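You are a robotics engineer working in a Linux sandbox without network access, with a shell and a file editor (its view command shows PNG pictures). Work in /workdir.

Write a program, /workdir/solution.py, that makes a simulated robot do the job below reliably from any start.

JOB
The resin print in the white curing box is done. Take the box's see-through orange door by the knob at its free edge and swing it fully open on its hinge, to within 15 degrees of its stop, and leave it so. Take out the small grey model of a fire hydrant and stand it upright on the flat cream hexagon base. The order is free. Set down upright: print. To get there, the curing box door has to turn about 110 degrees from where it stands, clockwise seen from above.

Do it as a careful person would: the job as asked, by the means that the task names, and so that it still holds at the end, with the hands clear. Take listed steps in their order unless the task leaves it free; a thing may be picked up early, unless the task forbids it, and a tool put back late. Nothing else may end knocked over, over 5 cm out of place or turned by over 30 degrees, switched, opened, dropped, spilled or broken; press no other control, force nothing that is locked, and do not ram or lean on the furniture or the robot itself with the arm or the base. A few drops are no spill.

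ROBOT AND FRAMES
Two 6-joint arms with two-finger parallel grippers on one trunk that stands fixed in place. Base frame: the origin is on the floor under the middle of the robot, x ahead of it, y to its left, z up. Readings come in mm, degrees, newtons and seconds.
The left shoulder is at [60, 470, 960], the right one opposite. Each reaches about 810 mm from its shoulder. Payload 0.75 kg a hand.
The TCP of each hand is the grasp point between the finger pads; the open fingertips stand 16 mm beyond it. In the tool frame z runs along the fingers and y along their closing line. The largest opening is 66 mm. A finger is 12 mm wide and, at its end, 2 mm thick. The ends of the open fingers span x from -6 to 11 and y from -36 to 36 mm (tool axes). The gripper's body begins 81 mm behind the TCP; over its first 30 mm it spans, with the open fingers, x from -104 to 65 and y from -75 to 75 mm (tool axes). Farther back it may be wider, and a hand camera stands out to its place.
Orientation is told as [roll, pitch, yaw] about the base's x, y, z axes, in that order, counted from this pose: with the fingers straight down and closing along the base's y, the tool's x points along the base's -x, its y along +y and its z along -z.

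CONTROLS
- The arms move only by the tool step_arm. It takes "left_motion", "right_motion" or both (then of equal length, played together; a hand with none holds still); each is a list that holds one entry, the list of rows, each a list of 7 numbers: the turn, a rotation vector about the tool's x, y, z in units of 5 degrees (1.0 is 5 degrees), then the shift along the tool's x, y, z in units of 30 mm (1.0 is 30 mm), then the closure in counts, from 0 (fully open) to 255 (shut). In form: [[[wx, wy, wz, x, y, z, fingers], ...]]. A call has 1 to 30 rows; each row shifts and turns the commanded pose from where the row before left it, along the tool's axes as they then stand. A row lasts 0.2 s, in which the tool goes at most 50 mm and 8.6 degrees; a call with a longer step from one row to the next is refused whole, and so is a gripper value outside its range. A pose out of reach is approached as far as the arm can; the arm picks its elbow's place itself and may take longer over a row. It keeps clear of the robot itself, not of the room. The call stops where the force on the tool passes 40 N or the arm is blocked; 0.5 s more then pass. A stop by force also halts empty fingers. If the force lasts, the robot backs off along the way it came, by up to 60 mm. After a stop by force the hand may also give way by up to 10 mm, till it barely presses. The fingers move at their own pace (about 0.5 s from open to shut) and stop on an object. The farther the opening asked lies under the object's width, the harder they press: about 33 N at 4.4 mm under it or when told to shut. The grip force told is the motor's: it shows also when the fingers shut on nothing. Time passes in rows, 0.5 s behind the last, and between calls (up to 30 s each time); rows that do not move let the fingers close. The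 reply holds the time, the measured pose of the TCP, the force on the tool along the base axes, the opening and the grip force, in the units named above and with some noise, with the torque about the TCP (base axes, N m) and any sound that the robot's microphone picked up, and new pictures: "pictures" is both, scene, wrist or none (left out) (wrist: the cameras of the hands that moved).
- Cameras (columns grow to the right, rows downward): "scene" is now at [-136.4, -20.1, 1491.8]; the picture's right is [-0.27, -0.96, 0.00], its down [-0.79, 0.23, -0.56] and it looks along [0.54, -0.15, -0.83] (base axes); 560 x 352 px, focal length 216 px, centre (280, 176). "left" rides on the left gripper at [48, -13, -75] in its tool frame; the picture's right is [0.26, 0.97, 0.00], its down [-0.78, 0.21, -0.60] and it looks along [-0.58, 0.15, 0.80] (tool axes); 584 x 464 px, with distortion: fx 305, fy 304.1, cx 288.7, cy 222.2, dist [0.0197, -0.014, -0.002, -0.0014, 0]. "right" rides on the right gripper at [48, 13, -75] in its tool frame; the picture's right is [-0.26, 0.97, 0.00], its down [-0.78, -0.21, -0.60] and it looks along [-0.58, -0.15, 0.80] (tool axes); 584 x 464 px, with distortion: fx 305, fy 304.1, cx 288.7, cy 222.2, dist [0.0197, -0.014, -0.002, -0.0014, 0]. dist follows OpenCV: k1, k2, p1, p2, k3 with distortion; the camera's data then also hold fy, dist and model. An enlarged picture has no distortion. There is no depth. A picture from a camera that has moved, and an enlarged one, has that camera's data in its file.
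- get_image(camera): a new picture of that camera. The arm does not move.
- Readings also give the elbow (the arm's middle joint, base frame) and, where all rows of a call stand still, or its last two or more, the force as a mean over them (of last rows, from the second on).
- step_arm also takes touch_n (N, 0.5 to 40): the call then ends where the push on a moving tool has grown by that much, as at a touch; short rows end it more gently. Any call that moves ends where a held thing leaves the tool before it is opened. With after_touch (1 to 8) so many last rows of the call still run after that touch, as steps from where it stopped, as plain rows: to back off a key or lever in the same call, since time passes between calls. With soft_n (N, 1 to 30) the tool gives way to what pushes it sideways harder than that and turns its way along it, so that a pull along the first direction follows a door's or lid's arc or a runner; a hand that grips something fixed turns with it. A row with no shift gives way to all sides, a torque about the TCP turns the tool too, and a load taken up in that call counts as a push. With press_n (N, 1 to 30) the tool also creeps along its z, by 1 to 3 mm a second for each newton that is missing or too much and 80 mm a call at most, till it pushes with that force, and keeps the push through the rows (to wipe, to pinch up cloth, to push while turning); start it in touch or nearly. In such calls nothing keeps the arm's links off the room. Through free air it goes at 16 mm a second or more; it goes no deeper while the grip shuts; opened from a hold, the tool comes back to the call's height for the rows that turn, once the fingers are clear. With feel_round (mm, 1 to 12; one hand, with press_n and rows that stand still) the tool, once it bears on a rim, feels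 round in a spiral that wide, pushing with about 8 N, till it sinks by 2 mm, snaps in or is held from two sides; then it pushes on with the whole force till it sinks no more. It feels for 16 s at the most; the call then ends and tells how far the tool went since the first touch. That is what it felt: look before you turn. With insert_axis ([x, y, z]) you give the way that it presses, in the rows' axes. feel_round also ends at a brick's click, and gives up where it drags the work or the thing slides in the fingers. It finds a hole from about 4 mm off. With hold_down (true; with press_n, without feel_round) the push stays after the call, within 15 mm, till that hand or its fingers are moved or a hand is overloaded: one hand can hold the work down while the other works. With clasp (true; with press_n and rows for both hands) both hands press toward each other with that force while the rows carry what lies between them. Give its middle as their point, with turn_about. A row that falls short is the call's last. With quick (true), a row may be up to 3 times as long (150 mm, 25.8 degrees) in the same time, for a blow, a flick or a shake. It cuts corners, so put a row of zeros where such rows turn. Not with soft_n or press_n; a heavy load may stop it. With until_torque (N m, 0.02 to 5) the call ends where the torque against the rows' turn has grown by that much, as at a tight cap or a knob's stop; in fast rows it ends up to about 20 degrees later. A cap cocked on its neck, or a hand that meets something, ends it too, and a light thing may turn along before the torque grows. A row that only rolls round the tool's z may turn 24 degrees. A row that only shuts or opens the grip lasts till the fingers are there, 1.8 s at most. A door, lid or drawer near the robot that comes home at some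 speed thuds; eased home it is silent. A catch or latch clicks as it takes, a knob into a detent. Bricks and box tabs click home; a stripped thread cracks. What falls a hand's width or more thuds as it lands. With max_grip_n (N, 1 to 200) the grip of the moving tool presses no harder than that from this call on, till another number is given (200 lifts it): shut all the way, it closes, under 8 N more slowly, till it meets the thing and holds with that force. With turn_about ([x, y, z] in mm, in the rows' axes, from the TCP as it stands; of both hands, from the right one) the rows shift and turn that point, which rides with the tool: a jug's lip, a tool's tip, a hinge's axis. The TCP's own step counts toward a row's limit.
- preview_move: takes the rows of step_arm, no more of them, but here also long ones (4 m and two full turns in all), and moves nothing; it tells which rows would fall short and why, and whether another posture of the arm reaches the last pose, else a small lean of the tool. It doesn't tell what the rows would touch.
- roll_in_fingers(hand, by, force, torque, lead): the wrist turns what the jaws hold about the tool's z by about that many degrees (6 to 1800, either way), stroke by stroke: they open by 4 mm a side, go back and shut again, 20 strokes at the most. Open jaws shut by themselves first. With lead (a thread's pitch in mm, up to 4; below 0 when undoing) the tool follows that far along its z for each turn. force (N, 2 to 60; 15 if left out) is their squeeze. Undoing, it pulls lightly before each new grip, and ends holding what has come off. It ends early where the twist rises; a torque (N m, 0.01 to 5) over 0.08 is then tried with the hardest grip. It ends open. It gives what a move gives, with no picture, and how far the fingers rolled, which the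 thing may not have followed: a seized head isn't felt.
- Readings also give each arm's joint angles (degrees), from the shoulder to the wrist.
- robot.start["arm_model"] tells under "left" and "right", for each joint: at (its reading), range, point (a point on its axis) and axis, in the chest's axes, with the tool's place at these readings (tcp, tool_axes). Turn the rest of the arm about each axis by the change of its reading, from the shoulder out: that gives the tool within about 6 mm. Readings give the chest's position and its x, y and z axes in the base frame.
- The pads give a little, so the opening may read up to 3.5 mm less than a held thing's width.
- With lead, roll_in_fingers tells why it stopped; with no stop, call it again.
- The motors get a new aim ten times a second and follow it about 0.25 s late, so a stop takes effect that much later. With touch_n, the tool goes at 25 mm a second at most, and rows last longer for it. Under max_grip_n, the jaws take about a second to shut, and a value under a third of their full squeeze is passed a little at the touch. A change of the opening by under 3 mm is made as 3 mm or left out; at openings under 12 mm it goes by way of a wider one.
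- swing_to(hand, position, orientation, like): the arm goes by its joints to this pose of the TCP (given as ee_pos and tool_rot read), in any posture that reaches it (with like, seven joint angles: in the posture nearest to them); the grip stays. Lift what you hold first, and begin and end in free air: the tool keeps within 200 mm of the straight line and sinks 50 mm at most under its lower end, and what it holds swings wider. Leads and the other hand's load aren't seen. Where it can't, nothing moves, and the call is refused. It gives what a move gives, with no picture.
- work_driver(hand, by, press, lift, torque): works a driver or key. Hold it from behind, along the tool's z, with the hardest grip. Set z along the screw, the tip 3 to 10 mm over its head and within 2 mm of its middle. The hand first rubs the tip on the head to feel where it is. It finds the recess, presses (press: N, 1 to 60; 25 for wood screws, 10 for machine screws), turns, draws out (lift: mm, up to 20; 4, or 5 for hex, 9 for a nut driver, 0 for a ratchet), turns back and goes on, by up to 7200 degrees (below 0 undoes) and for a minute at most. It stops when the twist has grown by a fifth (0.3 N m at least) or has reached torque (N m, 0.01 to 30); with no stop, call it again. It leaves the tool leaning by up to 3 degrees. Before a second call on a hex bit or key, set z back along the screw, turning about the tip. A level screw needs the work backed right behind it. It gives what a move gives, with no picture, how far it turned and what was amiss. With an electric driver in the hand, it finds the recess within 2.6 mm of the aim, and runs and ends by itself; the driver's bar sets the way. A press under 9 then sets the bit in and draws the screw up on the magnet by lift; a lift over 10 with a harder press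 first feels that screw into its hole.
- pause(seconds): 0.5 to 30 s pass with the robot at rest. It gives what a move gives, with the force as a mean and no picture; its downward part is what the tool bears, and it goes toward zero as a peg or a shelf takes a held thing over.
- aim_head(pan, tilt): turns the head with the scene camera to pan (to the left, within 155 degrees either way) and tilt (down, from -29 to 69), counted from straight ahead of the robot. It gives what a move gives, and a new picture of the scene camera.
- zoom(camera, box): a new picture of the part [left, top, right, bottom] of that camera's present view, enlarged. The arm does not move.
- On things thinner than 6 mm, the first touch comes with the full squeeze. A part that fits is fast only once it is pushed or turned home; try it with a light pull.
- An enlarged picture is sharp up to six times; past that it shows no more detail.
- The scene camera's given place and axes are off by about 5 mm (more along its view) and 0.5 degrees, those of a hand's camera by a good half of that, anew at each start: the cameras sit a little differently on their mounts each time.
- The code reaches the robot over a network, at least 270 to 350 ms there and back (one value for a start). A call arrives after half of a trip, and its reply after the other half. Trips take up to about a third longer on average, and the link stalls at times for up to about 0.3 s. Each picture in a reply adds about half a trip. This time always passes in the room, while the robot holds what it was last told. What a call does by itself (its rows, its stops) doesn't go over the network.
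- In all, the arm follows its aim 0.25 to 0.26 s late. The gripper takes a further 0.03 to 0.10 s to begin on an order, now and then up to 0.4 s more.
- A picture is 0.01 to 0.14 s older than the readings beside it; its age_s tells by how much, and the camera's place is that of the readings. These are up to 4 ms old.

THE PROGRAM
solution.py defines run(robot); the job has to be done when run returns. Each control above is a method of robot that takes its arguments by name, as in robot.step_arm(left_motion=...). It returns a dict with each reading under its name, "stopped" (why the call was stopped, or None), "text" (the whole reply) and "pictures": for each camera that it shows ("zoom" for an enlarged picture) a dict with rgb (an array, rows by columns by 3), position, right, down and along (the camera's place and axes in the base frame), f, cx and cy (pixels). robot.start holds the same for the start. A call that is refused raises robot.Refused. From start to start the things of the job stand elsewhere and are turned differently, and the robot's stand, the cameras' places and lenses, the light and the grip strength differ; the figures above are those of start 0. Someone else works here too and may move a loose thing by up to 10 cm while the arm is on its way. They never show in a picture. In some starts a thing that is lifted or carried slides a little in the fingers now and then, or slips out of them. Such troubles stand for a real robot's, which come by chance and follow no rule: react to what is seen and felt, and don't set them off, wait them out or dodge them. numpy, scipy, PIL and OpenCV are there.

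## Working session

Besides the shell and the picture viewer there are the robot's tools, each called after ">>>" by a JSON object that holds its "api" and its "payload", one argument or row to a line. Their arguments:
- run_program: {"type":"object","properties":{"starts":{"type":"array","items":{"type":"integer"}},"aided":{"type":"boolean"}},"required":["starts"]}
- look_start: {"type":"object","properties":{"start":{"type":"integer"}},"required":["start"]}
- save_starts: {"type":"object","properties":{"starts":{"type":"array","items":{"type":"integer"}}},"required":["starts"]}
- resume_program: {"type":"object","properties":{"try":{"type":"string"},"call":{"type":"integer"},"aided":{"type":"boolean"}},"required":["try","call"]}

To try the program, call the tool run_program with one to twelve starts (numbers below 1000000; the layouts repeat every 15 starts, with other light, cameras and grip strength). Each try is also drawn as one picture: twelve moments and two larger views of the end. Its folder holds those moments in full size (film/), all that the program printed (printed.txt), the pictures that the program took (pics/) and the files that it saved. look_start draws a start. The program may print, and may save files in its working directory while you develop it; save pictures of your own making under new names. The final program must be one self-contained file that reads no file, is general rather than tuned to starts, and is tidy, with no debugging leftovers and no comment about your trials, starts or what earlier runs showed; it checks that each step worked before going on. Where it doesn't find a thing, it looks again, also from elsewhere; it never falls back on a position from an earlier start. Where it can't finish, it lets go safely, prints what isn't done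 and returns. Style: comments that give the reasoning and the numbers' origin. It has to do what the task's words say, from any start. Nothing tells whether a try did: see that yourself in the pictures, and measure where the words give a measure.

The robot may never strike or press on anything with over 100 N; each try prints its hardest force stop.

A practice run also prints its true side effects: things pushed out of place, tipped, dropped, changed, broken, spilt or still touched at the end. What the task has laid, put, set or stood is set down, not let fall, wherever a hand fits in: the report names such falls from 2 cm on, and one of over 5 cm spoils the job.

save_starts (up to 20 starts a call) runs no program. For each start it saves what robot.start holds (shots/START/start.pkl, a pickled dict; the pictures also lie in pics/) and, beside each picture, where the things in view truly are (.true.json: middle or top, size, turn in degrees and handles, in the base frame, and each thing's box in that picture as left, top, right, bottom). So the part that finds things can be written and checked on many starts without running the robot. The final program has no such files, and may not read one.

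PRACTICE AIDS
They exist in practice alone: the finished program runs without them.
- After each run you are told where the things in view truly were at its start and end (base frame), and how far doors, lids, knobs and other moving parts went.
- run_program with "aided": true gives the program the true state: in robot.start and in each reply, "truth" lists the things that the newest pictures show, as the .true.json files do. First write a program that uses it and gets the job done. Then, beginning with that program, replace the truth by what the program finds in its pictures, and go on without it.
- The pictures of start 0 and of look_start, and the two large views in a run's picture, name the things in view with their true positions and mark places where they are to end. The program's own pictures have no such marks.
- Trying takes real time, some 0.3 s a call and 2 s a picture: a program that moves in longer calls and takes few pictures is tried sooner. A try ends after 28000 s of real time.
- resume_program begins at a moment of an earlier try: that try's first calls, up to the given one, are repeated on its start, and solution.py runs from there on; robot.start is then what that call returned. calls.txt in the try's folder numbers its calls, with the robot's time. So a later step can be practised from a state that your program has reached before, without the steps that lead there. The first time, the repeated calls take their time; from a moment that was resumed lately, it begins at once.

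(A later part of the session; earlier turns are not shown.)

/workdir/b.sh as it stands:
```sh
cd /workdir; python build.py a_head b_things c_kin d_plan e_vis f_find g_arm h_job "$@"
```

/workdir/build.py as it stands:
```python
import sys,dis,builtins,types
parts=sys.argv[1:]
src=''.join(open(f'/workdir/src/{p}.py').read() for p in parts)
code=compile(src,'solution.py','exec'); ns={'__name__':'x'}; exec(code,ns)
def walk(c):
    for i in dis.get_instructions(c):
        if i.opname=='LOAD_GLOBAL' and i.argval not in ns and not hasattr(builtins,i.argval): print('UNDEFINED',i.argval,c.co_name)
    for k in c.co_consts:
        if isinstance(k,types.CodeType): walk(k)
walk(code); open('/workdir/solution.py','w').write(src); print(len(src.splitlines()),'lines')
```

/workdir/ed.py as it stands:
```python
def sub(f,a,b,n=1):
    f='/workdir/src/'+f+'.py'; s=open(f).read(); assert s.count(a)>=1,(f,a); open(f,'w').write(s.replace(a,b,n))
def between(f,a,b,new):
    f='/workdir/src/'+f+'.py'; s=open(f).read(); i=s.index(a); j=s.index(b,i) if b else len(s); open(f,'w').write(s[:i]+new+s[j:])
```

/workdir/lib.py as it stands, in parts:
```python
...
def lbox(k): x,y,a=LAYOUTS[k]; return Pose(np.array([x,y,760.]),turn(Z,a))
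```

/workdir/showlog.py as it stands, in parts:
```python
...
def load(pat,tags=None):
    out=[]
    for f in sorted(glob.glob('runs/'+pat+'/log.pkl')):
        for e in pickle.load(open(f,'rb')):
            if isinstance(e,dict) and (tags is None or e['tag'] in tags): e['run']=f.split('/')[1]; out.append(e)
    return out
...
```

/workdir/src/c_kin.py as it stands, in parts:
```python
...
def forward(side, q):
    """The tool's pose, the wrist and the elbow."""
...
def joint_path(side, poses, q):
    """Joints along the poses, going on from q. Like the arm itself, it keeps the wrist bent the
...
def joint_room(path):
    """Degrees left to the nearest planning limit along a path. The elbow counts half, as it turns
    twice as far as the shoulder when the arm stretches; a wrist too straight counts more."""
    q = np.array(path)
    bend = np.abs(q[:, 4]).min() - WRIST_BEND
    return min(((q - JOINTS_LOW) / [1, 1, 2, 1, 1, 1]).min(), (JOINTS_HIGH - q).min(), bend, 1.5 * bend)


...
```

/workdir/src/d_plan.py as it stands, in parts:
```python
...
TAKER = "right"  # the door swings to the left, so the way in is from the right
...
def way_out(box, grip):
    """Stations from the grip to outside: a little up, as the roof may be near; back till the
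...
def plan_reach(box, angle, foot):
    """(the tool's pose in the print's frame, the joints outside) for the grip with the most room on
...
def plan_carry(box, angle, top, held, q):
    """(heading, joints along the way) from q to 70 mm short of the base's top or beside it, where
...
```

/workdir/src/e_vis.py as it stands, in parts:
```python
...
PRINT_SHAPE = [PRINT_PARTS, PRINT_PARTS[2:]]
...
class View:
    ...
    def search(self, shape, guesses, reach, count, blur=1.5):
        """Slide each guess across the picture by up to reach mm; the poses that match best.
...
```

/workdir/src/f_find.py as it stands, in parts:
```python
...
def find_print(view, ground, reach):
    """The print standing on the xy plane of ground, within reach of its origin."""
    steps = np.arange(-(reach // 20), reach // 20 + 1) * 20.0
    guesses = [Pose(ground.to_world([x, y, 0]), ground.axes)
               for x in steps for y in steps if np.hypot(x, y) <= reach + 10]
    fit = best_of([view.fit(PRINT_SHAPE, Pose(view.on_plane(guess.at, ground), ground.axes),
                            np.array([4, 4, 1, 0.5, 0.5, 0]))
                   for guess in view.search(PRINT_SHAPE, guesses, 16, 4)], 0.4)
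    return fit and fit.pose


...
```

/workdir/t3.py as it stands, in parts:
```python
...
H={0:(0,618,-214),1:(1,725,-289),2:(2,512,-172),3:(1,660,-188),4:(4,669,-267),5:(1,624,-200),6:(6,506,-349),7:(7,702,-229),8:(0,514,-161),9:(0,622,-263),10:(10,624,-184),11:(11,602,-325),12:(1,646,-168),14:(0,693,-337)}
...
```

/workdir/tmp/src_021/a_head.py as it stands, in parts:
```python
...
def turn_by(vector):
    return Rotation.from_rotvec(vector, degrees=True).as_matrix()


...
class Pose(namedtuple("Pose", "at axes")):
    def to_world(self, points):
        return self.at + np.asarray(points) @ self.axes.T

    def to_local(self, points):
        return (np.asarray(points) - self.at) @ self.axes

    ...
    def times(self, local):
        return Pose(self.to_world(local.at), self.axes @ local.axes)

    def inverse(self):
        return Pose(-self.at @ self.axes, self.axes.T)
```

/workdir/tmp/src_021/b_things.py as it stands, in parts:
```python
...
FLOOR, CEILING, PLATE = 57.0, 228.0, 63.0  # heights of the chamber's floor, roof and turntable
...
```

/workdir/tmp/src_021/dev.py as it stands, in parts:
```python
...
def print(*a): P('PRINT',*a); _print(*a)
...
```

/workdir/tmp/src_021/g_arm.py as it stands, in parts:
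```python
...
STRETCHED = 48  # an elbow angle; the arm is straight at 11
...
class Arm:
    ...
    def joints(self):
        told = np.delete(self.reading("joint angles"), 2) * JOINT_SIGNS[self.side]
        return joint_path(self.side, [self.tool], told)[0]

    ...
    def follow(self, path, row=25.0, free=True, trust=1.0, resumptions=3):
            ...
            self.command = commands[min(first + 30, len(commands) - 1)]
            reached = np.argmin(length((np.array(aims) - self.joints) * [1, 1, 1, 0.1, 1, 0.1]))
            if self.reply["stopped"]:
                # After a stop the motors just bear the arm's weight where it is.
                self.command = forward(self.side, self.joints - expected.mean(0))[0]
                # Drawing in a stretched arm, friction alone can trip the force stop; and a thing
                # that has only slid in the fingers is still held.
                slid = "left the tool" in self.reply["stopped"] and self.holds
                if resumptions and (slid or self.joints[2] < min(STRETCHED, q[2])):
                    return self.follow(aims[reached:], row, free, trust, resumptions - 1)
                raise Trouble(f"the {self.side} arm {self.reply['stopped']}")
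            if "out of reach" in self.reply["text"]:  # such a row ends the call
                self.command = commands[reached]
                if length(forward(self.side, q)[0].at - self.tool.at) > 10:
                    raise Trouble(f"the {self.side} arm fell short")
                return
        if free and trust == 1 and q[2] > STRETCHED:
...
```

```bash
cd /workdir && grep -n "STOPPED" -B32 -A6 runs/022_start7/dev.txt | cut -c1-175; grep -h "find_print" runs/022*/dev.txt runs/019*/dev.txt runs/021_start7/dev.txt | sed 's/.*find_print \[//; s/[],].*None/ None/; s/[],].*//' | sort | uniq -c | awk '{printf "%s:%s%s ",$2,$1,$3}'
```

```text
57-  r #55 t=136.3 [470.  -93.2 984.1] err [ 0.3 -0.1 -1.4] [-0.5 -0.1 -0.1] F [14 11 -4] q [ 34  16 103  77  26  80] op 66.0
58-[18] find_chamber [0.77, 0.57, 0.51] [604.1  56.5 755.6] moved [-3.9  3.7 -1.1] [ 0.8 -0.3  0.7]
59-[18] find_print [0.77, 0.77, 0.77] [607.   76.6 818.1] moved [ 8.4 15.2 -0.1] [ 0.1 -0.   0. ]
60-plan_reach [-8.   0.  30.1] head 0 tilt 27 camtop True q [ 41.  36. 101. 161.  20.   7.] 2.5
61-  r #58 t=148.8 [498.9 -51.2 858.1] err [-0.9  0.4  0.2] [-0.   0.1  0. ] F [-7 -9  4] q [ 42  36 101 161  20   7] op 66.0
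62-[19] find_chamber [0.76, 0.57, 0.56] [599.   69.  767.9] moved [-5.1 12.5 12.2] [ 0.6 -1.6 -0.3]
63-[19] find_print [0.12, 0.07, 0.06] None
64-  r #60 t=152.1 [510.6 -12.4 864.7] err [-2.4 -0.  -2. ] [-0.3  0.3 -0.1] F [-11 -13   5] q [ 44  40  92 168  16   1] op 66.0
65-  r #61 t=153.4 [511.4 -11.1 865.6] err [-1.6  1.3 -1.1] [-0.1  0.   0. ] F [-12 -12   5] q [ 44  40  91 168  16   1] op 66.0
66-[20] find_chamber [0.75, 0.75, 0.75] [606.3  68.1 768.7] moved [ 7.3 -0.9  0.9] [ 0.2  0.1 -0.5]
67-[20] find_print [0.27, 0.19, 0.14] None
68-  r #63 t=156.8 [541.5  13.9 867.3] err [ 0.1 -0.5 -0.8] [-0.1  0.2 -0.1] F [-12 -12   5] q [ 44  46  79 162   9   8] op 66.0
69-[21] find_chamber [0.55, 0.55, 0.55] [609.5  64.  767.8] moved [ 3.1 -4.1 -0.9] [-0.3  0.1  0.3]
70-[21] find_print [0.71, 0.25, 0.17] [611.4  83.4 830.3] moved [ 0.4 -0.1 -0.2] [ 0.1  0.  -0. ]
71-  r #65 t=160.1 [567.6  37.7 868.1] err [0.7 0.2 0.2] [ 0.1 -0.1 -0.3] F [ -7 -12  11] q [ 44  52  66 126   4  44] op 66.0
72-[22] find_chamber [0.51, 0.51, 0.51] [609.8  60.4 765. ] moved [ 0.4 -3.6 -2.7] [-0.2  0.2  0.3]
73-[22] find_print [0.75, 0.23, 0.22] [612.   80.1 827.4] moved [ 0.1 -0.  -0. ] [-0.1  0.1  0. ]
74-  r #67 t=164.1 [584.6  52.1 865.5] err [ 0.2 -0.9 -0.3] [ 0.2  0.2 -0.2] F [-13  -5  12] q [ 44  58  55  50   5 120] op 66.0
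75-[23] find_chamber [0.48, 0.48, 0.48] [608.2  53.9 759.7] moved [-1.6 -6.5 -5.3] [-1.8  1.6 -0.7]
76-[23] find_print [0.77, 0.31, 0.23] [612.1  75.5 820.7] moved [-0.3 -0.1 -0.6] [ 0.3 -0.6  0. ]
77-  r #69 t=169.2 [603.9  69.5 849.6] err [-0.1 -2.2 -1.2] [ 0.1 -0.  -0.2] F [-26 -22   5] q [ 44  68  36  11  15 159] op 66.0
78-[24] find_chamber [0.36, 0.35, 0.3] [612.2  49.6 759.3] moved [ 4.  -4.3 -0.4] [-1.5  1.1 -0.7]
79-[24] find_print [0.86, 0.26, 0.21] [616.7  71.4 819.4] moved [-0.9 -1.4 -0.2] [ 0.8 -1.4  0. ]
80-  r #71 t=171.7 [605.1  65.  846.2] err [-1.2 -0.7 -3.5] [-0.2  0.2  0. ] F [-24 -20   4] q [ 44  68  35   8  18 163] op 66.0
81-  r #72 t=173.0 [605.8  65.4 847.9] err [-0.5 -0.3 -1.8] [-0.1  0.  -0. ] F [-26 -23   5] q [ 44  68  35   8  18 163] op 66.0
82-[25] find_chamber [0.45, 0.44, 0.28] [613.   48.7 758.5] moved [ 0.7 -0.9 -0.8] [ 0.8 -1.1 -0.4]
83-[25] find_print [0.81, 0.24, 0.19] [617.2  70.8 819.2] moved [0.9 1.2 0.2] [ 0.2 -0.4 -0. ]
84-   TRUE hydrant prin [627.0, 62.0, 852.0] [17.7  0.7 92. ] tilt 4 yaw 47.0
85-[26] find_held [0.64, 0.61, 0.6] [621.5  66.6 821.2] moved [ 4.6 -4.5  2. ] [-2.6 -2.7 -1.3]
86-   TRUE hydrant prin [627.0, 61.0, 852.0] [17.  0. 92.] tilt 3 yaw 47.0
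87-  r #76 t=180.3 [606.7  64.4 848. ] err [ 0.4 -0.8 -4.2] [-0.   0.2 -0.2] F [ 1  0 -5] q [ 44  68  34   6  19 164] op 32.7
88-   TRUE hydrant prin [628.0, 61.0, 855.0] [17.7 -0.7 95. ] tilt 4 yaw 47.0
89:   STOPPED step_arm stopped in row 2 (right hand): the force on the tool passed its limit at 40 N (the readings are from after the stop); the commanded pose is now the meas
90-  r #77 t=181.8 [607.1  64.  851.1] err [ 0.8 -1.2 -1.1] [-0.  -0.  -0.2] F [4 5 0] q [ 44  68  35   6  19 164] op 32.7
91-PRINT Trouble the right arm stopped in row 2 (right hand): the force on the tool passed its limit at 40 N (the readings are from after the stop); the commanded pose is now 
92-   TRUE hydrant prin [575.0, -3.0, 852.0] [-65.1  -8.5  92. ] tilt 5 yaw 46.0
93-   TRUE hydrant prin [525.0, -60.0, 852.0] [-140.7  -13.4   92. ] tilt 5 yaw 45.0
94-  r #80 t=192.4 [504.7 -51.7 856. ] err [-1.2 -0.2 -9.7] [-0.3  0.5  0.1] F [ 12  14 -10] q [ 42  36  99 166  16   2] op 32.7
95-plan_aside [504.8 -68.9 791.8] head 57 tilt 41 camtop True foot towards -123 q [37. 38. 94. 88. 15. 84.] 0.4
0.05:1None 0.11:1None 0.12:1None 0.13:1None 0.14:1None 0.16:4None 0.17:1None 0.19:8None 0.2:10None 0.21:16None 0.22:7None 0.23:14None 0.24:9None 0.25:13None 0.26:13None 0.27:13None 0.28:13None 0.29:10None 0.3:7None 0.31:6None 0.32:8None 0.33:7None 0.34:4None 0.35:6None 0.36:3None 0.37:3None 0.38:3None 0.39:1None 0.4:1 0.41:2 0.58:1 0.6:1 0.65:2 0.66:1 0.68:1 0.69:1 0.71:4 0.72:3 0.74:1 0.75:2 0.76:9 0.77:5 0.78:2 0.79:4 0.8:4 0.81:4 0.82:4 0.83:2 0.84:4 0.85:6 0.86:7 0.87:5 0.88:5 0.89:2 
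```

```bash
cd /workdir && cat > /tmp/e.py <<'E'
from ed import *
sub('f_find','''for guess in view.search(PRINT_SHAPE, guesses, 16, 4)], 0.4)''','''for guess in view.search(PRINT_SHAPE, guesses, 16, 4)], 0.48)''')
sub('g_arm','self.joints[2] < min(STRETCHED, q[2]))','self.joints[2] < min(STRETCHED, q[2] + 2))')
E
PYTHONPATH=. python /tmp/e.py && sh b.sh dev
cat > ev2.sh <<'E'
for r in "$@"; do echo "== $r"; grep -hE "TEXT|STOPPED|PRINT|plan_reach|plan_pick|plan_aside|find_base_under|None" $r/dev.txt | grep -v "find_print.*None" | sed 's/, array.*//' | cut -c1-140 | head -${N:-14}; done
E
```

```text
1519 lines
```

>>> {"api": "run_program", "payload": {
  "starts": [15,16,18,19,20,21,23,24,25,26,27,29],
  "aided": true
}}

```text
start 15: the program ran to its end; ended at 215 s after 93 calls; force stops 0; side effects: none; picture: runs/023_start15/film.png
truly, at the start (base frame, mm): curing box door middle [473.0, -27.0, 906.0], turned to 0.0 degrees (shut 0.0, open 110.0); bare hexagon base middle [618.0, -214.0, 767.0], turned -30.0 degrees; curing box middle [544.0, 49.0, 877.0], turned 45.0 degrees; start key middle [516.0, -64.0, 793.0], slid to -0.0 (shut 0.0, open 2.0)
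truly, at the end (base frame, mm): curing box door middle [311.0, -4.0, 906.0], turned to 106.7 degrees (shut 0.0, open 110.0); hydrant print middle [621.0, -214.0, 802.0], turned 51.0 degrees; bare hexagon base middle [618.0, -214.0, 767.0], turned -30.0 degrees
truly, parts that move: curing box door turns from 0 (shut) to 110 (open) degrees: 0 at the start, 0 to 106.7 on the way, 106.7 at the end; start key slides from 0 (shut) to 2 (open) mm: -0 at the start, -0 to -0 on the way, -0 at the end; shaker switch turns from -9 (shut) to 9 (open) degrees: -9 at the start, -9 to -9 on the way, -9 at the end; shaker cup slides from 0 (shut) to 4 (open) mm: -0 at the start, -0 to -0 on the way, -0 at the end; turntable switch turns from -9 (shut) to 9 (open) degrees: -9 at the start, -9 to -9 on the way, -9 at the end; curing plate turns from 0 (shut) to 360 (open) degrees: 0 at the start, -0.2 to 0 on the way, -0.2 at the end; turntable platter turns from 0 (shut) to 360 (open) degrees: -0 at the start, -0 to -0 on the way, -0 at the end
The print is not where it stood; backing out to look again.
The door is open, and the print stands on the base.

start 16: the program ran to its end; ended at 173 s after 79 calls; force stops 0; side effects: none; picture: runs/023_start16/film.png
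truly, at the start (base frame, mm): curing box door middle [509.0, -63.0, 906.0], turned to 0.0 degrees (shut 0.0, open 110.0); bare hexagon base middle [725.0, -289.0, 767.0], turned -119.0 degrees; curing box middle [580.0, 14.0, 877.0], turned 45.0 degrees
truly, at the end (base frame, mm): curing box door middle [346.0, -40.0, 906.0], turned to 105.6 degrees (shut 0.0, open 110.0); hydrant print middle [726.0, -288.0, 802.0], turned 43.0 degrees; bare hexagon base middle [725.0, -289.0, 767.0], turned -119.0 degrees
truly, parts that move: curing box door turns from 0 (shut) to 110 (open) degrees: 0 at the start, 0 to 105.6 on the way, 105.6 at the end; start key slides from 0 (shut) to 2 (open) mm: -0 at the start, -0 to -0 on the way, -0 at the end; shaker switch turns from -9 (shut) to 9 (open) degrees: -9 at the start, -9 to -9 on the way, -9 at the end; shaker cup slides from 0 (shut) to 4 (open) mm: -0 at the start, -0 to -0 on the way, -0 at the end; turntable switch turns from -9 (shut) to 9 (open) degrees: -9 at the start, -9 to -9 on the way, -9 at the end; curing plate turns from 0 (shut) to 360 (open) degrees: 0 at the start, 0 to 1.9 on the way, 0.3 at the end
The door is open, and the print stands on the base.

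start 18: the program ran to its end; ended at 353 s after 139 calls; force stops 0; side effects: none; picture: runs/023_start18/film.png
truly, at the start (base frame, mm): curing box door middle [509.0, -63.0, 906.0], turned to 0.0 degrees (shut 0.0, open 110.0); bare hexagon base middle [660.0, -188.0, 767.0], turned -44.0 degrees; curing box middle [580.0, 14.0, 877.0], turned 45.0 degrees; start key middle [551.0, -99.0, 793.0], slid to -0.0 (shut 0.0, open 2.0)
truly, at the end (base frame, mm): curing box door middle [345.0, -35.0, 906.0], turned to 106.0 degrees (shut 0.0, open 110.0); hydrant print middle [664.0, -186.0, 802.0], turned 2.0 degrees; bare hexagon base middle [660.0, -188.0, 767.0], turned -44.0 degrees
truly, parts that move: curing box door turns from 0 (shut) to 110 (open) degrees: 0 at the start, 0 to 106 on the way, 106 at the end; start key slides from 0 (shut) to 2 (open) mm: -0 at the start, -0 to -0 on the way, -0 at the end; shaker switch turns from -9 (shut) to 9 (open) degrees: -9 at the start, -9 to -9 on the way, -9 at the end; shaker cup slides from 0 (shut) to 4 (open) mm: -0 at the start, -0 to -0 on the way, -0 at the end; turntable switch turns from -9 (shut) to 9 (open) degrees: -9 at the start, -9 to -9 on the way, -9 at the end; curing plate turns from 0 (shut) to 360 (open) degrees: 0.1 at the start, 0.1 to 1.1 on the way, 1 at the end
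Trouble: the hand does not reach the base.
The door is open, and the print stands on the base.

start 19: the program ran to its end; ended at 180 s after 86 calls; force stops 0; side effects: none; picture: runs/023_start19/film.png
truly, at the start (base frame, mm): curing box door middle [438.0, 8.0, 906.0], turned to 0.0 degrees (shut 0.0, open 110.0); hydrant print middle [472.0, 51.0, 851.0], turned 45.0 degrees; bare hexagon base middle [669.0, -267.0, 767.0], turned -21.0 degrees; curing box middle [509.0, 84.0, 877.0], turned 45.0 degrees
truly, at the end (base frame, mm): curing box door middle [273.0, 32.0, 906.0], turned to 107.4 degrees (shut 0.0, open 110.0); hydrant print middle [669.0, -268.0, 802.0], turned 1.0 degrees; bare hexagon base middle [669.0, -267.0, 767.0], turned -21.0 degrees
truly, parts that move: curing box door turns from 0 (shut) to 110 (open) degrees: 0 at the start, 0 to 107.4 on the way, 107.4 at the end; start key slides from 0 (shut) to 2 (open) mm: -0 at the start, -0 to -0 on the way, -0 at the end; shaker switch turns from -9 (shut) to 9 (open) degrees: -9 at the start, -9 to -9 on the way, -9 at the end; shaker cup slides from 0 (shut) to 4 (open) mm: -0 at the start, -0 to -0 on the way, -0 at the end; turntable switch turns from -9 (shut) to 9 (open) degrees: -9 at the start, -9 to -9 on the way, -9 at the end; curing plate turns from 0 (shut) to 360 (open) degrees: 0 at the start, 0 to 0.4 on the way, 0.3 at the end
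The door is open, and the print stands on the base.

start 20: the program ran to its end; ended at 184 s after 80 calls; force stops 0; side effects: none; picture: runs/023_start20/film.png
truly, at the start (base frame, mm): curing box door middle [509.0, -63.0, 906.0], turned to 0.0 degrees (shut 0.0, open 110.0); bare hexagon base middle [624.0, -200.0, 767.0], turned 117.0 degrees; start key middle [551.0, -99.0, 793.0], slid to -0.0 (shut 0.0, open 2.0); curing box middle [580.0, 14.0, 877.0], turned 45.0 degrees
truly, at the end (base frame, mm): curing box door middle [345.0, -37.0, 906.0], turned to 105.4 degrees (shut 0.0, open 110.0); hydrant print middle [625.0, -198.0, 802.0], turned 27.0 degrees; bare hexagon base middle [624.0, -200.0, 767.0], turned 117.0 degrees
truly, parts that move: curing box door turns from 0 (shut) to 110 (open) degrees: 0 at the start, 0 to 105.4 on the way, 105.4 at the end; start key slides from 0 (shut) to 2 (open) mm: -0 at the start, -0 to -0 on the way, -0 at the end; shaker switch turns from -9 (shut) to 9 (open) degrees: -9 at the start, -9 to -9 on the way, -9 at the end; shaker cup slides from 0 (shut) to 4 (open) mm: -0 at the start, -0 to -0 on the way, -0 at the end; turntable switch turns from -9 (shut) to 9 (open) degrees: -9 at the start, -9 to -9 on the way, -9 at the end; curing plate turns from 0 (shut) to 360 (open) degrees: 0.2 at the start, 0.2 to 1.2 on the way, 1.2 at the end
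The door is open, and the print stands on the base.

start 21: the program ran to its end; ended at 176 s after 84 calls; force stops 0; side effects: none; picture: runs/023_start21/film.png
truly, at the start (base frame, mm): curing box door middle [465.0, -104.0, 906.0], turned to 0.0 degrees (shut 0.0, open 110.0); bare hexagon base middle [506.0, -349.0, 767.0], turned 138.0 degrees; start key middle [470.0, -160.0, 793.0], slid to -0.0 (shut 0.0, open 2.0); parcel scale tare button middle [565.0, 1002.0, 929.0], slid to -0.0 (shut 0.0, open 2.0); shaker cup middle [730.0, -485.0, 841.0], slid to -0.0 (shut 0.0, open 4.0); shaker switch middle [672.0, -511.0, 791.0], turned to -9.0 degrees (shut -9.0, open 9.0); unpainted plaque middle [665.0, -370.0, 762.0], turned -84.0 degrees; pot lid middle [654.0, -573.0, 791.0], turned -90.0 degrees; curing box middle [570.0, -100.0, 877.0], turned 0.0 degrees
truly, at the end (base frame, mm): curing box door middle [367.0, 27.0, 906.0], turned to 105.0 degrees (shut 0.0, open 110.0); hydrant print middle [507.0, -346.0, 802.0], turned -10.0 degrees; bare hexagon base middle [506.0, -349.0, 767.0], turned 138.0 degrees
truly, parts that move: curing box door turns from 0 (shut) to 110 (open) degrees: 0 at the start, 0 to 105 on the way, 105 at the end; start key slides from 0 (shut) to 2 (open) mm: -0 at the start, -0 to -0 on the way, -0 at the end; parcel scale tare button slides from 0 (shut) to 2 (open) mm: -0 at the start, -0 to -0 on the way, -0 at the end; shaker cup slides from 0 (shut) to 4 (open) mm: -0 at the start, -0 to -0 on the way, -0 at the end; shaker switch turns from -9 (shut) to 9 (open) degrees: -9 at the start, -9 to -9 on the way, -9 at the end; turntable switch turns from -9 (shut) to 9 (open) degrees: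 -9 at the start, -9 to -9 on the way, -9 at the end; curing plate turns from 0 (shut) to 360 (open) degrees: 0.2 at the start, 0.2 to 0.3 on the way, 0.3 at the end
The door is open, and the print stands on the base.

start 23: the program ran to its end; ended at 183 s after 82 calls; force stops 0; side effects: none; picture: runs/023_start23/film.png
truly, at the start (base frame, mm): curing box door middle [473.0, -27.0, 906.0], turned to 0.0 degrees (shut 0.0, open 110.0); bare hexagon base middle [514.0, -161.0, 767.0], turned 22.0 degrees; curing box middle [544.0, 49.0, 877.0], turned 45.0 degrees
truly, at the end (base frame, mm): curing box door middle [308.0, -2.0, 906.0], turned to 108.5 degrees (shut 0.0, open 110.0); hydrant print middle [515.0, -157.0, 802.0], turned -16.0 degrees; bare hexagon base middle [514.0, -161.0, 767.0], turned 22.0 degrees
truly, parts that move: curing box door turns from 0 (shut) to 110 (open) degrees: 0 at the start, 0 to 108.5 on the way, 108.5 at the end; start key slides from 0 (shut) to 2 (open) mm: -0 at the start, -0 to -0 on the way, -0 at the end; shaker switch turns from -9 (shut) to 9 (open) degrees: -9 at the start, -9 to -9 on the way, -9 at the end; shaker cup slides from 0 (shut) to 4 (open) mm: -0 at the start, -0 to -0 on the way, -0 at the end; turntable switch turns from -9 (shut) to 9 (open) degrees: -9 at the start, -9 to -9 on the way, -9 at the end; curing plate turns from 0 (shut) to 360 (open) degrees: -0.1 at the start, -0.2 to 0.2 on the way, -0.1 at the end
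The door is open, and the print stands on the base.

start 24: the program ran to its end; ended at 202 s after 97 calls; force stops 0; side effects: none; picture: runs/023_start24/film.png
truly, at the start (base frame, mm): curing box door middle [473.0, -27.0, 906.0], turned to 0.0 degrees (shut 0.0, open 110.0); bare hexagon base middle [622.0, -263.0, 767.0], turned 133.0 degrees; curing box middle [544.0, 49.0, 877.0], turned 45.0 degrees; start key middle [516.0, -64.0, 793.0], slid to -0.0 (shut 0.0, open 2.0)
truly, at the end (base frame, mm): curing box door middle [312.0, -6.0, 906.0], turned to 103.9 degrees (shut 0.0, open 110.0); hydrant print middle [625.0, -263.0, 802.0], turned 24.0 degrees; bare hexagon base middle [622.0, -263.0, 767.0], turned 133.0 degrees
truly, parts that move: curing box door turns from 0 (shut) to 110 (open) degrees: 0 at the start, 0 to 103.9 on the way, 103.9 at the end; start key slides from 0 (shut) to 2 (open) mm: -0 at the start, -0 to -0 on the way, -0 at the end; shaker cup slides from 0 (shut) to 4 (open) mm: -0 at the start, -0 to -0 on the way, -0 at the end; turntable switch turns from -9 (shut) to 9 (open) degrees: -9 at the start, -9 to -9 on the way, -9 at the end; curing plate turns from 0 (shut) to 360 (open) degrees: 0.2 at the start, -1.5 to 0.3 on the way, -1.5 at the end; turntable platter turns from 0 (shut) to 360 (open) degrees: -0 at the start, -0 to -0 on the way, -0 at the end
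The print is not where it stood; backing out to look again.
The door is open, and the print stands on the base.

start 25: the program ran to its end; ended at 180 s after 83 calls; force stops 0; side effects: none; picture: runs/023_start25/film.png
truly, at the start (base frame, mm): curing box door middle [473.0, 43.0, 906.0], turned to 0.0 degrees (shut 0.0, open 110.0); bare hexagon base middle [624.0, -184.0, 767.0], turned 25.0 degrees; curing box middle [544.0, 120.0, 877.0], turned 45.0 degrees
truly, at the end (base frame, mm): curing box door middle [309.0, 67.0, 906.0], turned to 107.1 degrees (shut 0.0, open 110.0); hydrant print middle [624.0, -181.0, 802.0], turned 5.0 degrees; bare hexagon base middle [624.0, -184.0, 767.0], turned 25.0 degrees
truly, parts that move: curing box door turns from 0 (shut) to 110 (open) degrees: 0 at the start, 0 to 107.3 on the way, 107.1 at the end; start key slides from 0 (shut) to 2 (open) mm: -0 at the start, -0 to -0 on the way, -0 at the end; shaker switch turns from -9 (shut) to 9 (open) degrees: -9 at the start, -9 to -9 on the way, -9 at the end; shaker cup slides from 0 (shut) to 4 (open) mm: -0 at the start, -0 to -0 on the way, -0 at the end; turntable switch turns from -9 (shut) to 9 (open) degrees: -9 at the start, -9 to -9 on the way, -9 at the end; curing plate turns from 0 (shut) to 360 (open) degrees: 0 at the start, 0 to 1.6 on the way, 1.4 at the end
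The door is open, and the print stands on the base.

start 26: the program ran to its end; ended at 185 s after 86 calls; force stops 0; side effects: none; picture: runs/023_start26/film.png
truly, at the start (base frame, mm): curing box door middle [515.0, -54.0, 906.0], turned to 0.0 degrees (shut 0.0, open 110.0); bare hexagon base middle [602.0, -325.0, 767.0], turned -162.0 degrees; start key middle [520.0, -110.0, 793.0], slid to -0.0 (shut 0.0, open 2.0); curing box middle [620.0, -50.0, 877.0], turned 0.0 degrees; rough round base middle [710.0, -245.0, 764.0], turned 0.0 degrees; unpainted plaque middle [715.0, -320.0, 762.0], turned -84.0 degrees
truly, at the end (base frame, mm): curing box door middle [415.0, 71.0, 906.0], turned to 100.1 degrees (shut 0.0, open 110.0); hydrant print middle [603.0, -319.0, 802.0], turned 2.0 degrees; bare hexagon base middle [602.0, -325.0, 767.0], turned -162.0 degrees
truly, parts that move: curing box door turns from 0 (shut) to 110 (open) degrees: 0 at the start, 0 to 100.1 on the way, 100.1 at the end; start key slides from 0 (shut) to 2 (open) mm: -0 at the start, -0 to -0 on the way, -0 at the end; shaker switch turns from -9 (shut) to 9 (open) degrees: -9 at the start, -9 to -9 on the way, -9 at the end; shaker cup slides from 0 (shut) to 4 (open) mm: -0 at the start, -0 to -0 on the way, -0 at the end; turntable switch turns from -9 (shut) to 9 (open) degrees: -9 at the start, -9 to -9 on the way, -9 at the end; curing plate turns from 0 (shut) to 360 (open) degrees: 0.3 at the start, 0.3 to 1.6 on the way, 1.6 at the end
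The door is open, and the print stands on the base.

start 27: the program ran to its end; ended at 200 s after 90 calls; force stops 0; side effects: none; picture: runs/023_start27/film.png
truly, at the start (base frame, mm): curing box door middle [509.0, -63.0, 906.0], turned to 0.0 degrees (shut 0.0, open 110.0); bare hexagon base middle [646.0, -168.0, 767.0], turned 105.0 degrees; curing box middle [580.0, 14.0, 877.0], turned 45.0 degrees; start key middle [551.0, -99.0, 793.0], slid to -0.0 (shut 0.0, open 2.0)
truly, at the end (base frame, mm): curing box door middle [348.0, -41.0, 906.0], turned to 105.2 degrees (shut 0.0, open 110.0); hydrant print middle [647.0, -167.0, 802.0], turned 51.0 degrees; bare hexagon base middle [646.0, -168.0, 767.0], turned 105.0 degrees
truly, parts that move: curing box door turns from 0 (shut) to 110 (open) degrees: 0 at the start, 0 to 105.6 on the way, 105.2 at the end; start key slides from 0 (shut) to 2 (open) mm: -0 at the start, -0 to -0 on the way, -0 at the end; shaker switch turns from -9 (shut) to 9 (open) degrees: -9 at the start, -9 to -9 on the way, -9 at the end; shaker cup slides from 0 (shut) to 4 (open) mm: -0 at the start, -0 to -0 on the way, -0 at the end; turntable switch turns from -9 (shut) to 9 (open) degrees: -9 at the start, -9 to -9 on the way, -9 at the end; curing plate turns from 0 (shut) to 360 (open) degrees: -0.4 at the start, -0.4 to -0.3 on the way, -0.3 at the end; turntable platter turns from 0 (shut) to 360 (open) degrees: -0 at the start, -0 to -0 on the way, -0 at the end
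The print is not where it stood; backing out to look again.
The door is open, and the print stands on the base.

start 29: the program ran to its end; ended at 245 s after 98 calls; force stops 0; side effects: none; picture: runs/023_start29/film.png
truly, at the start (base frame, mm): curing box door middle [473.0, -27.0, 906.0], turned to 0.0 degrees (shut 0.0, open 110.0); bare hexagon base middle [693.0, -337.0, 767.0], turned -106.0 degrees; curing box middle [544.0, 49.0, 877.0], turned 45.0 degrees; start key middle [516.0, -64.0, 793.0], slid to -0.0 (shut 0.0, open 2.0)
truly, at the end (base frame, mm): curing box door middle [312.0, -7.0, 906.0], turned to 103.8 degrees (shut 0.0, open 110.0); hydrant print middle [694.0, -334.0, 802.0], turned 19.0 degrees; bare hexagon base middle [693.0, -337.0, 767.0], turned -106.0 degrees
truly, parts that move: curing box door turns from 0 (shut) to 110 (open) degrees: 0 at the start, 0 to 103.8 on the way, 103.8 at the end; start key slides from 0 (shut) to 2 (open) mm: -0 at the start, -0 to -0 on the way, -0 at the end; shaker switch turns from -9 (shut) to 9 (open) degrees: -9 at the start, -9 to -9 on the way, -9 at the end; shaker cup slides from 0 (shut) to 4 (open) mm: -0 at the start, -0 to -0 on the way, -0 at the end; turntable switch turns from -9 (shut) to 9 (open) degrees: -9 at the start, -9 to -9 on the way, -9 at the end; curing plate turns from 0 (shut) to 360 (open) degrees: 0.1 at the start, 0.1 to 0.2 on the way, 0.2 at the end; turntable platter turns from 0 (shut) to 360 (open) degrees: -0 at the start, -0 to -0 on the way, -0 at the end
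The print is not where it stood; backing out to look again.
The door is open, and the print stands on the base.
```

```bash
cd /workdir; grep -n "plan_carry None" -B22 -A12 runs/023_start18/dev.txt | cut -c1-175; sed -n 1,38p runs/023_start26/dev.txt | cut -c1-150
```

```text
50-[16] find_chamber [0.63, 0.63, 0.63] [574.5  14.2 760.8] moved [1.3 2.6 0.7] [0.6 0.7 2.3]
51-[16] find_print [0.66, 0.25, 0.14] [541.  -19.1 821.3] moved [ 0.3  2.6 -0.2] [ 0.6 -0.9  0. ]
52-  r #53 t=132.5 [516.2 -36.5 854.9] err [-0.1  0.2 -1.1] [-0.2  0.2  0. ] F [-11 -13   4] q [  46   39   83  -30   15 -143] op 65.6
53-[17] find_chamber [0.68, 0.62, 0.61] [576.2  13.9 761.7] moved [ 1.7 -0.3  0.9] [ 0.1 -0.1  0. ]
54-[17] find_print [0.89, 0.21, 0.19] [540.5 -21.8 823.9] moved [-2.1 -2.3  1.9] [-0.4  0.6  0. ]
55-  r #55 t=135.1 [540.  -22.  849.1] err [-0.3  0.2 -0.8] [-0.3  0.4 -0. ] F [-10 -10   4] q [  45   44   74  -23   18 -151] op 65.6
56-[18] find_chamber [0.61, 0.61, 0.58] [575.7  13.  761.3] moved [-0.5 -0.9 -0.4] [-0.4  1.2  0.2]
57-[18] find_print [0.85, 0.36, 0.34] [540.9 -22.2 823.8] moved [-0.4  0.3 -0.7] [ 0.2 -0.7  0. ]
58-  r #57 t=137.1 [541.2 -21.8 849.8] err [-0.1  0.6 -0. ] [ 0.2 -0.   0.1] F [-13 -13   2] q [  45   45   73  -19   19 -155] op 65.6
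59-[19] find_chamber [0.62, 0.61, 0.37] [576.   13.2 761.7] moved [0.3 0.2 0.4] [ 0.2 -0.2 -0.1]
60-[19] find_print [0.79, 0.34, 0.34] [541.  -22.  824.1] moved [0.  0.1 0.1] [ 0.1 -0.7  0. ]
61-   TRUE hydrant prin [546.0, -22.0, 851.0] [-49.4  -3.7  91. ] tilt 0 yaw 45.0
62-[20] find_held [0.53, 0.47, 0.45] [553.1 -20.3 825.1] moved [11.8  2.2  1. ] [  8.8 -13.5   0.2]
63-   TRUE hydrant prin [546.0, -22.0, 851.0] [-49.4  -3.7  91. ] tilt 1 yaw 45.0
64-  r #61 t=144.6 [542.2 -22.5 850.3] err [-0.1 -0.2 -3.9] [-0.3  0.3  0. ] F [ 2  3 -6] q [  45   45   73  -17   19 -156] op 31.9
65-   TRUE hydrant prin [546.0, -22.0, 853.0] [-49.4  -3.7  93. ] tilt 0 yaw 45.0
66-  r #62 t=145.8 [542.5 -22.4 851.8] err [ 0.2 -0.1 -2.4] [-0.1  0.2  0. ] F [15 16 -7] q [  45   45   73  -17   19 -156] op 31.9
67-  r #63 t=147.0 [542.7 -22.1 854.4] err [0.4 0.2 0.2] [ 0.1  0.  -0.1] F [16 16 -7] q [  45   44   73  -17   19 -156] op 31.9
68-   TRUE hydrant prin [479.0, -97.0, 860.0] [-149.7  -11.1  100. ] tilt 1 yaw 45.0
69-  r #64 t=151.1 [473.6 -96.9 857.7] err [ 0.8 -1.1 -1.5] [ 0.2  0.  -0.2] F [  8  10 -10] q [  44   28  104  -52    7 -121] op 31.9
70-   TRUE hydrant prin [479.0, -97.0, 859.0] [-149.7  -11.1   99. ] tilt 0 yaw 45.0
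71-[21] find_held [0.74, 0.57, 0.57] [ 475.4 -100.   831.8] moved [-9.  -5.3 -0.8] [-8.6 13.1  1.4]
72:plan_carry None 0.7
73-PRINT Trouble: the hand does not reach the base.
74-plan_aside [ 481.2 -107.2  787.5] head 10 tilt 46 camtop True foot towards 117 q [ 50.  35.  98. -71.  28. -81.] 0.4
75-   TRUE hydrant prin [484.0, -106.0, 825.0] [-152.4  -21.    65. ] tilt 1 yaw 20.0
76-  r #66 t=158.0 [ 479.2 -105.7  821.1] err [-2.   1.5 -1.4] [0.2 0.3 0.2] F [ -8 -10   5] q [ 50  35  98 -71  28 -81] op 31.9
77-   TRUE hydrant prin [486.0, -108.0, 802.0] [-152.3  -23.9   42. ] tilt 1 yaw 20.0
78-  r #67 t=159.6 [ 480.9 -107.2  797.7] err [-0.3 -0.   0.2] [-0.1  0.1  0.1] F [-9 -7  6] q [ 50  39  98 -76  27 -75] op 31.9
79-   TRUE hydrant prin [487.0, -108.0, 790.0] [-151.6  -24.6   30. ] tilt 1 yaw 20.0
80-  r #68 t=161.4 [ 481.  -107.9  785.7] err [-0.2 -0.7  0.2] [-0.1  0.1  0.1] F [-8 -7  6] q [ 50  40  98 -79  27 -71] op 31.9
81-  r #69 t=162.7 [ 482.3 -106.9  784.4] err [1.1 0.3 1.9] [ 0.1 -0.1  0. ] F [-7 -7  7] q [ 50  41  97 -80  27 -71] op 31.9
82-   TRUE hydrant prin [489.0, -106.0, 789.0] [-148.8  -24.5   29. ] tilt 2 yaw 20.0
83-  r #70 t=164.1 [ 483.4 -106.3  784.2] err [2.2 0.9 4.7] [ 0.4 -0.6  0. ] F [-4 -4  9] q [ 50  41  97 -82  27 -69] op 31.9
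84-   TRUE hydrant prin [490.0, -106.0, 788.0] [-148.1  -25.2   28. ] tilt 0 yaw 20.0
   TRUE curing box [620.0, -50.0, 877.0] [  0.   0. 117.] tilt 0 yaw 0.0
  l #1 t=4.6 [ 262.8  472.1 1070.7] err [-0.5  1.8 -0.3] [-1.  -0.4  0.2] F [11 -2  6] q [  1 -27 114  -1  97 -59] op 66.0
  r #2 t=9.1 [ 306.9 -471.8 1072. ] err [-1.3 -1.7 -0.3] [ 0.8  0.1 -0. ] F [11  1  8] q [ -1 -27 114   1  85  40] op 66.0
[0] find_box [0.85, 0.85, 0.85] [613.6 -49.4 761. ] moved [43.6 30.6  1. ] up [0. 0.]
[1] refind_box [0.82] [612.8 -49.4 761.5] moved [-0.9  0.   0.5] [0.  0.  0.2]
[1] find_door [0.5, 0.45, 0.44] -0.9311675863584625
plan_swing Swing(side='right', tilt=40, twist=30, goal=52, joints= 0.5
  r #7 t=21.9 [ 430.8 -147.6  942.7] err [-2.1  1.8 -2.8] [-0.1  0.7  0.4] F [ 1 -1  4] q [ 50   9 120 -95  22 148] op 66.0
[2] find_knob [0.93, 0.92, 0.9] [ 484.6 -119.1  901.4] moved [-1.9  8.  -5.1] [0. 0. 0.]
  r #9 t=24.7 [ 463.5 -123.7  911.9] err [-2.   3.3 -3.4] [0.1 0.4 0.8] F [-10  -9   4] q [  48   19  113 -104   21  157] op 66.0
[3] find_knob [0.95, 0.94, 0.59] [ 485.7 -120.7  900.8] moved [ 1.1 -1.7 -0.6] [0. 0. 0.]
  r #11 t=27.1 [ 482.2 -118.1  899.3] err [-3.5  2.6 -1.5] [0.1 0.4 0.7] F [-10  -8   4] q [  47   23  109 -107   20  158] op 66.0
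[4] find_knob [0.89, 0.67, 0.63] [ 487.7 -121.6  900.6] moved [ 2.  -0.9 -0.2] [0. 0. 0.]
  r #13 t=29.2 [ 486.  -119.4  899.4] err [-1.7  2.2 -1.2] [0.2 0.4 0.2] F [-9 -8  4] q [  46   23  109 -105   20  157] op 66.0
[5] find_knob [0.79, 0.59, 0.57] [ 485.8 -121.   901.3] moved [-1.9  0.6  0.8] [0. 0. 0.]
  r #16 t=33.8 [ 435.1 -103.4  897.8] err [ 0.5  1.5 -0. ] [ 0.7  0.4 -0. ] F [ -3 -10   4] q [ 59  25 106 -81  42 153] op 17.7
  r #17 t=36.0 [392.1 -73.6 897.5] err [ 1.9  0.3 -0.3] [ 0.3 -0.   0.2] F [  1 -11   2] q [ 68  33  91 -65  64 153] op 17.7
  r #18 t=38.3 [359.8 -31.2 897.4] err [ 2.3  0.5 -0.1] [ 0.4  0.2 -0. ] F [ -2 -19   3] q [ 73  48  63 -54  88 152] op 17.7
  r #20 t=42.3 [304.8  -0.3 934.8] err [-0.8  1.3 -1. ] [ 0.7  0.2 -0.1] F [ -3 -25   0] q [ 80  49  53 -52  98 148] op 66.0
  r #22 t=51.1 [ 259.7 -622.7 1143.6] err [ 0.8  2.9 -3. ] [0.1 1.3 0.6] F [12  1  6] q [  1 -26 114 -52  98 148] op 66.0
   TRUE hydrant prin [569.0, -47.0, 851.0] [-50.   2.  91.] tilt 0 yaw -1.0
[6] refind_box [0.72] [618.2 -48.8 758. ] moved [ 5.4  0.6 -3.5] [ 0.   0.  -0.6]
[6] find_door [0.63, 0.61, 0.59] 54.886489553102635
plan_swing Swing(side='left', tilt=30, twist=45, goal=106.0, joints= 0.6
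  l #26 t=64.9 [302.    7.2 923.5] err [-0.3  1.2 -4.2] [0.6 0.  0.3] F [-1  1  4] q [-77  22 115 -69 -44  92] op 66.0
[7] find_knob [0.95, 0.94, 0.77] [373.1 -33.5 909.5] moved [16.2 -3.4  6.5] [0. 0. 0.]
  l #28 t=67.7 [348.6 -24.  915.1] err [-5.  -3.4 -3.2] [ 0.7  0.1 -0.5] F [-7 12  4] q [-71  29 105 -66 -38  95] op 66.0
[8] find_knob [0.98, 0.96, 0.6] [371.6 -34.8 910.3] moved [-1.5 -1.3  0.8] [0. 0. 0.]
  l #30 t=70.1 [369.4 -35.1 907.8] err [-2.2 -0.3 -2.5] [ 0.   0.2 -0.2] F [-7 14  4] q [-69  32 101 -65 -37  94] op 66.0
[9] find_knob [0.97, 0.95, 0.95] [373.2 -38.5 910.8] moved [ 1.6 -3.7  0.5] [0. 0. 0.]
  l #32 t=72.3 [372.8 -39.  909.4] err [-0.4 -0.5 -1.4] [-0.1  0.5  0.3] F [-6 14  2] q [-69  33  99 -67 -36  96] op 66.0
[10] find_knob [0.94, 0.94, 0.92] [375.9 -43.4 910.7] moved [ 2.7 -4.9 -0. ] [0. 0. 0.]
  l #34 t=74.3 [374.3 -43.6 907.8] err [-1.6 -0.2 -2.9] [-0.1  0.2 -0.1] F [-7 14  5] q [-69  33  98 -66 -36  96] op 66.0
  l #36 t=78.3 [351.9  -0.4 909.6] err [-5.1 -5.7  2.5] [-0.7  0.1 -0.9] F [  2 -11  -2] q [-62  24 116 -18 -31  61] op 20.1
  l #37 t=80.5 [342.9  47.4 911.3] err [-6.3 -7.2  1.7] [-0.6  0.1 -1. ] F [  4 -11  -1] q [-50  19 126  29 -37  31] op 20.1
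  l #38 t=82.9 [343.2  73.8 912.1] err [-4.4 -5.5  0.8] [-0.3 -0.3 -0.9] F [ 2 -6 -2] q [-43  18 128  48 -43  22] op 20.1
  l #39 t=85.2 [350.1 108.8 913.1] err [-5.1 -3.1  1. ] [-0.1 -0.5 -1.3] F [-14   6   6] q [-32  18 126  72 -52  13] op 20.1
  l #41 t=89.2 [345.9 174.1 932.5] err [-1.5 -1.3 -4.9] [ 0.4  0.5 -0.5] F [11 -7 -7] q [-22  11 132  83 -58   9] op 65.7
```

```bash
cd /workdir && for r in runs/023*; do echo $r $(grep find_door $r/dev.txt | sed 's/.*\] //' | cut -c1-5); done; cat t3.py | head -40; grep -h "find_held" runs/023*/dev.txt | cut -c1-130 | awk '{print}' | sed 's/find_held//' | grep -v "^\[[0-9]*\]  \[0\.[6-9][0-9]*\] " | head -50
```

```text
runs/023_start15 -2.81 53.88 107.1 107.0
runs/023_start16 -1.03 51.06 105.6 105.6
runs/023_start18 -1.72 51.64 108.3 108.7 108.7
runs/023_start19 -3.27 52.65 107.6 107.4
runs/023_start20 -1.99 50.62 107.0 106.9
runs/023_start21 -1.98 52.79 104.1 104.0
runs/023_start23 -2.25 53.59 110.1 110.0
runs/023_start24 -1.62 50.76 104.9 105.0
runs/023_start25 -3.65 49.46 107.0 106.8
runs/023_start26 -0.93 54.88 99.22 99.21
runs/023_start27 -2.68 52.67 106.5 106.4
runs/023_start29 -2.19 50.57 105.3 105.4
from lib import *
H={0:(0,618,-214),1:(1,725,-289),2:(2,512,-172),3:(1,660,-188),4:(4,669,-267),5:(1,624,-200),6:(6,506,-349),7:(7,702,-229),8:(0,514,-161),9:(0,622,-263),10:(10,624,-184),11:(11,602,-325),12:(1,646,-168),14:(0,693,-337)}
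if __name__=='__main__':
  for n,(k,x,y) in H.items():
    box=lbox(k); t=time.time(); base=Pose(np.array([x,y,760.]),np.eye(3)); things=obstacles(box,104,base)
    qs=[plan_view(peek_poses(box,l),things) for l in (-10,25,-50)]+[plan_view(overlook_poses(s),things) for s in np.linspace(box.to_world([-160,10,0]),base.at,3)]
    foot=Pose(box.to_world([-50,0,PLATE]),box.axes)
    reach,q=plan_reach(box,104,foot); held=reach.inverse(); t=time.time()
    r=plan_carry(box,104,base.shifted(14*Z),held,q)
    feet=box.to_local([forward(TAKER,j)[0].to_world(held.at) for j in r[1]])
    print(n,[(round(joint_room([j])),round(clearance(TAKER,[j]+way_up(TAKER,j),things))) for j in qs],r[0],round(joint_room(r[1])),'base',box.to_local(base.at)[:2].round(),'hover',feet[-1].round(),'minx',feet[:,0].min().round(),round(time.time()-t,1))
[24]  [0.53] [524.8  78.  819.5] moved [ 0.5  0.  -1.5] [0.5 1.1 1.6]
[26]  [0.68, 0.6, 0.6] [ 635.8 -274.   799.1] moved [-0.5 -2.6 -0.2] [-0.  -0.6  0.7]
[19]  [0.72, 0.56, 0.49] [549.7 -30.3 828.4] moved [ 3.5 -3.4 -0.5] [ 0.1 -0.9  1.3]
[20]  [0.66, 0.49, 0.48] [473.2 -91.3 830.9] moved [ 1.  -0.2 -4.2] [-1.2 -2.  -0.6]
[20]  [0.53, 0.47, 0.45] [553.1 -20.3 825.1] moved [11.8  2.2  1. ] [  8.8 -13.5   0.2]
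[21]  [0.74, 0.57, 0.57] [ 475.4 -100.   831.8] moved [-9.  -5.3 -0.8] [-8.6 13.1  1.4]
[21]  [0.73, 0.49, 0.47] [470.6  57.  826.8] moved [ 2.4 -2.4  0.6] [-0.8 -0.3  1.2]
[19]  [0.8, 0.5, 0.47] [549.1 -26.6 831.1] moved [ 3.5 -4.1  0.2] [ 0.  -1.1  1.2]
[21]  [0.71, 0.59, 0.53] [509.  -94.5 819.8] moved [-0.3 -3.4 -0.2] [-0.4 -0.4 -0. ]
[19]  [0.76, 0.52, 0.48] [506.5  18.6 822.4] moved [ 3.1 -2.5  0.9] [ 0.1 -1.1  0.6]
[26]  [0.48] [578.5  16.5 819.3] moved [ 1.  -1.5 -0.5] [ 0.1 -0.   2.3]
[20]  [0.23] None
[21]  [0.69, 0.53, 0.52] [437.1   7.6 831.6] moved [ 2.4 -3.9  0.1] [-0.5 -0.5  0.7]
[21]  [0.7, 0.58, 0.49] [568.1 -49.1 826.9] moved [-0.1 -5.   0.6] [-0.1  0.6 -1.5]
[25]  [0.66, 0.66, 0.45] [598.7  32.9 819.1] moved [ 3.2 -3.3  0.5] [0.1 0.1 0.4]
[25]  [0.57, 0.43, 0.39] [572.4   9.  821.4] moved [ 0.3 -3.2  2.4] [ 0.4 -0.5  0.6]
```

```bash
cd /workdir && cat > t18.py <<'E'
from t3 import *
from multiprocessing import Pool
import pickle
def exits(k):
    rng=np.random.default_rng(k); n=list(H)[k%14]; lay,x,y=H[n]; box=lbox(lay)
    ch=Pose(box.at+rng.normal(0,6,3),turn_by(rng.normal(0,3,3))@box.axes)
    spot=[-50,0] if k<70 else [rng.uniform(-10,25),rng.uniform(-38,25)]
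    foot=Pose(ch.to_world([*spot,PLATE]),ch.axes); r=plan_reach(ch,105,foot)
    if r is None: return None
    grip,q=r; ch2=Pose(ch.at+rng.normal(0,4,3),turn_by(rng.normal(0,2,3))@ch.axes)
    out=way_out(ch2,Pose(ch2.to_world([*spot,PLATE]),ch2.axes).times(grip))[-1]
    return n,ch2,grip.inverse(),joint_path(TAKER,[out],q)[0],Pose(np.array([x,y,774.])+ch2.at-box.at,np.eye(3))
def carry(a):
    n,ch,held,q,top=a; t=time.process_time(); r=plan_carry(ch,105,top,held,q)
    if r is None: return n,None,np.round(q)
    feet=ch.to_local([forward(TAKER,j)[0].to_world(held.at) for j in r[1]]); z=np.array([forward(TAKER,j)[0].to_world(held.at)[2] for j in r[1]])-top.at[2]
    return n,r[0],round(joint_room(r[1])),round(feet[:,0].min()),round(z.min()),round(np.median(z)),round(time.process_time()-t,1)
if __name__=='__main__':
    if not os.path.exists('tmp/exits.pkl'):
        E=Pool(2).map(exits,range(126)); pickle.dump([None if e is None else [tuple(x) if isinstance(x,Pose) else x for x in e] for e in E],open('tmp/exits.pkl','wb'))
    E=pickle.load(open('tmp/exits.pkl','rb')); print('no reach',[k for k,e in enumerate(E) if e is None])
    E=[[Pose(*x) if isinstance(x,tuple) else x for x in e] for e in E if e]
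    R=Pool(2).map(carry,E)
    for r in R:
        if r[1] is None: print(r)
    A=np.array([r for r in R if r[1] is not None],float); print(len(A),len(R)); print(np.percentile(A,[0,5,25,50,95,100],axis=0))
E
OMP_NUM_THREADS=1 python t18.py
```

```text
no reach [72, 77, 108]
(3, None, array([  40.,   27.,  110., -181.,    6.,    6.]))
(4, None, array([  51.,   26.,  104.,  -35.,    4., -138.]))
(10, None, array([  49.,   37.,   88.,   -1.,   10., -170.]))
(12, None, array([  47.,   30.,  112., -152.,   21.,  -21.]))
(14, None, array([  42.,   30.,  116., -186.,   25.,    9.]))
(5, None, array([ 43.,  31., 117.,   9., -33., 171.]))
(12, None, array([ 50.,  31.,  95., -70.,  23., -98.]))
(1, None, array([  40.,   29.,  110., -182.,   16.,   -4.]))
(3, None, array([  40.,   31.,  112., -178.,   23.,    1.]))
(3, None, array([  44.,   31.,  116., -163.,   31.,   -9.]))
(12, None, array([  43.,   28.,  109., -159.,   13.,  -19.]))
(12, None, array([ 43.,  29., 110., 173.,  15.,   1.]))
111 123
[[   0.   -40.    -4.  -229.    20.    21.     0.1]
 [   0.   -30.    -1.  -183.    22.    24.     0.2]
 [   3.   -10.     4.  -172.5   24.    24.     0.4]
 [   6.     0.     7.  -168.    24.    25.     0.6]
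 [  14.    70.    23.  -150.5   26.    27.5    1.4]
 [  14.   100.    28.  -146.    27.    29.     1.4]]
```

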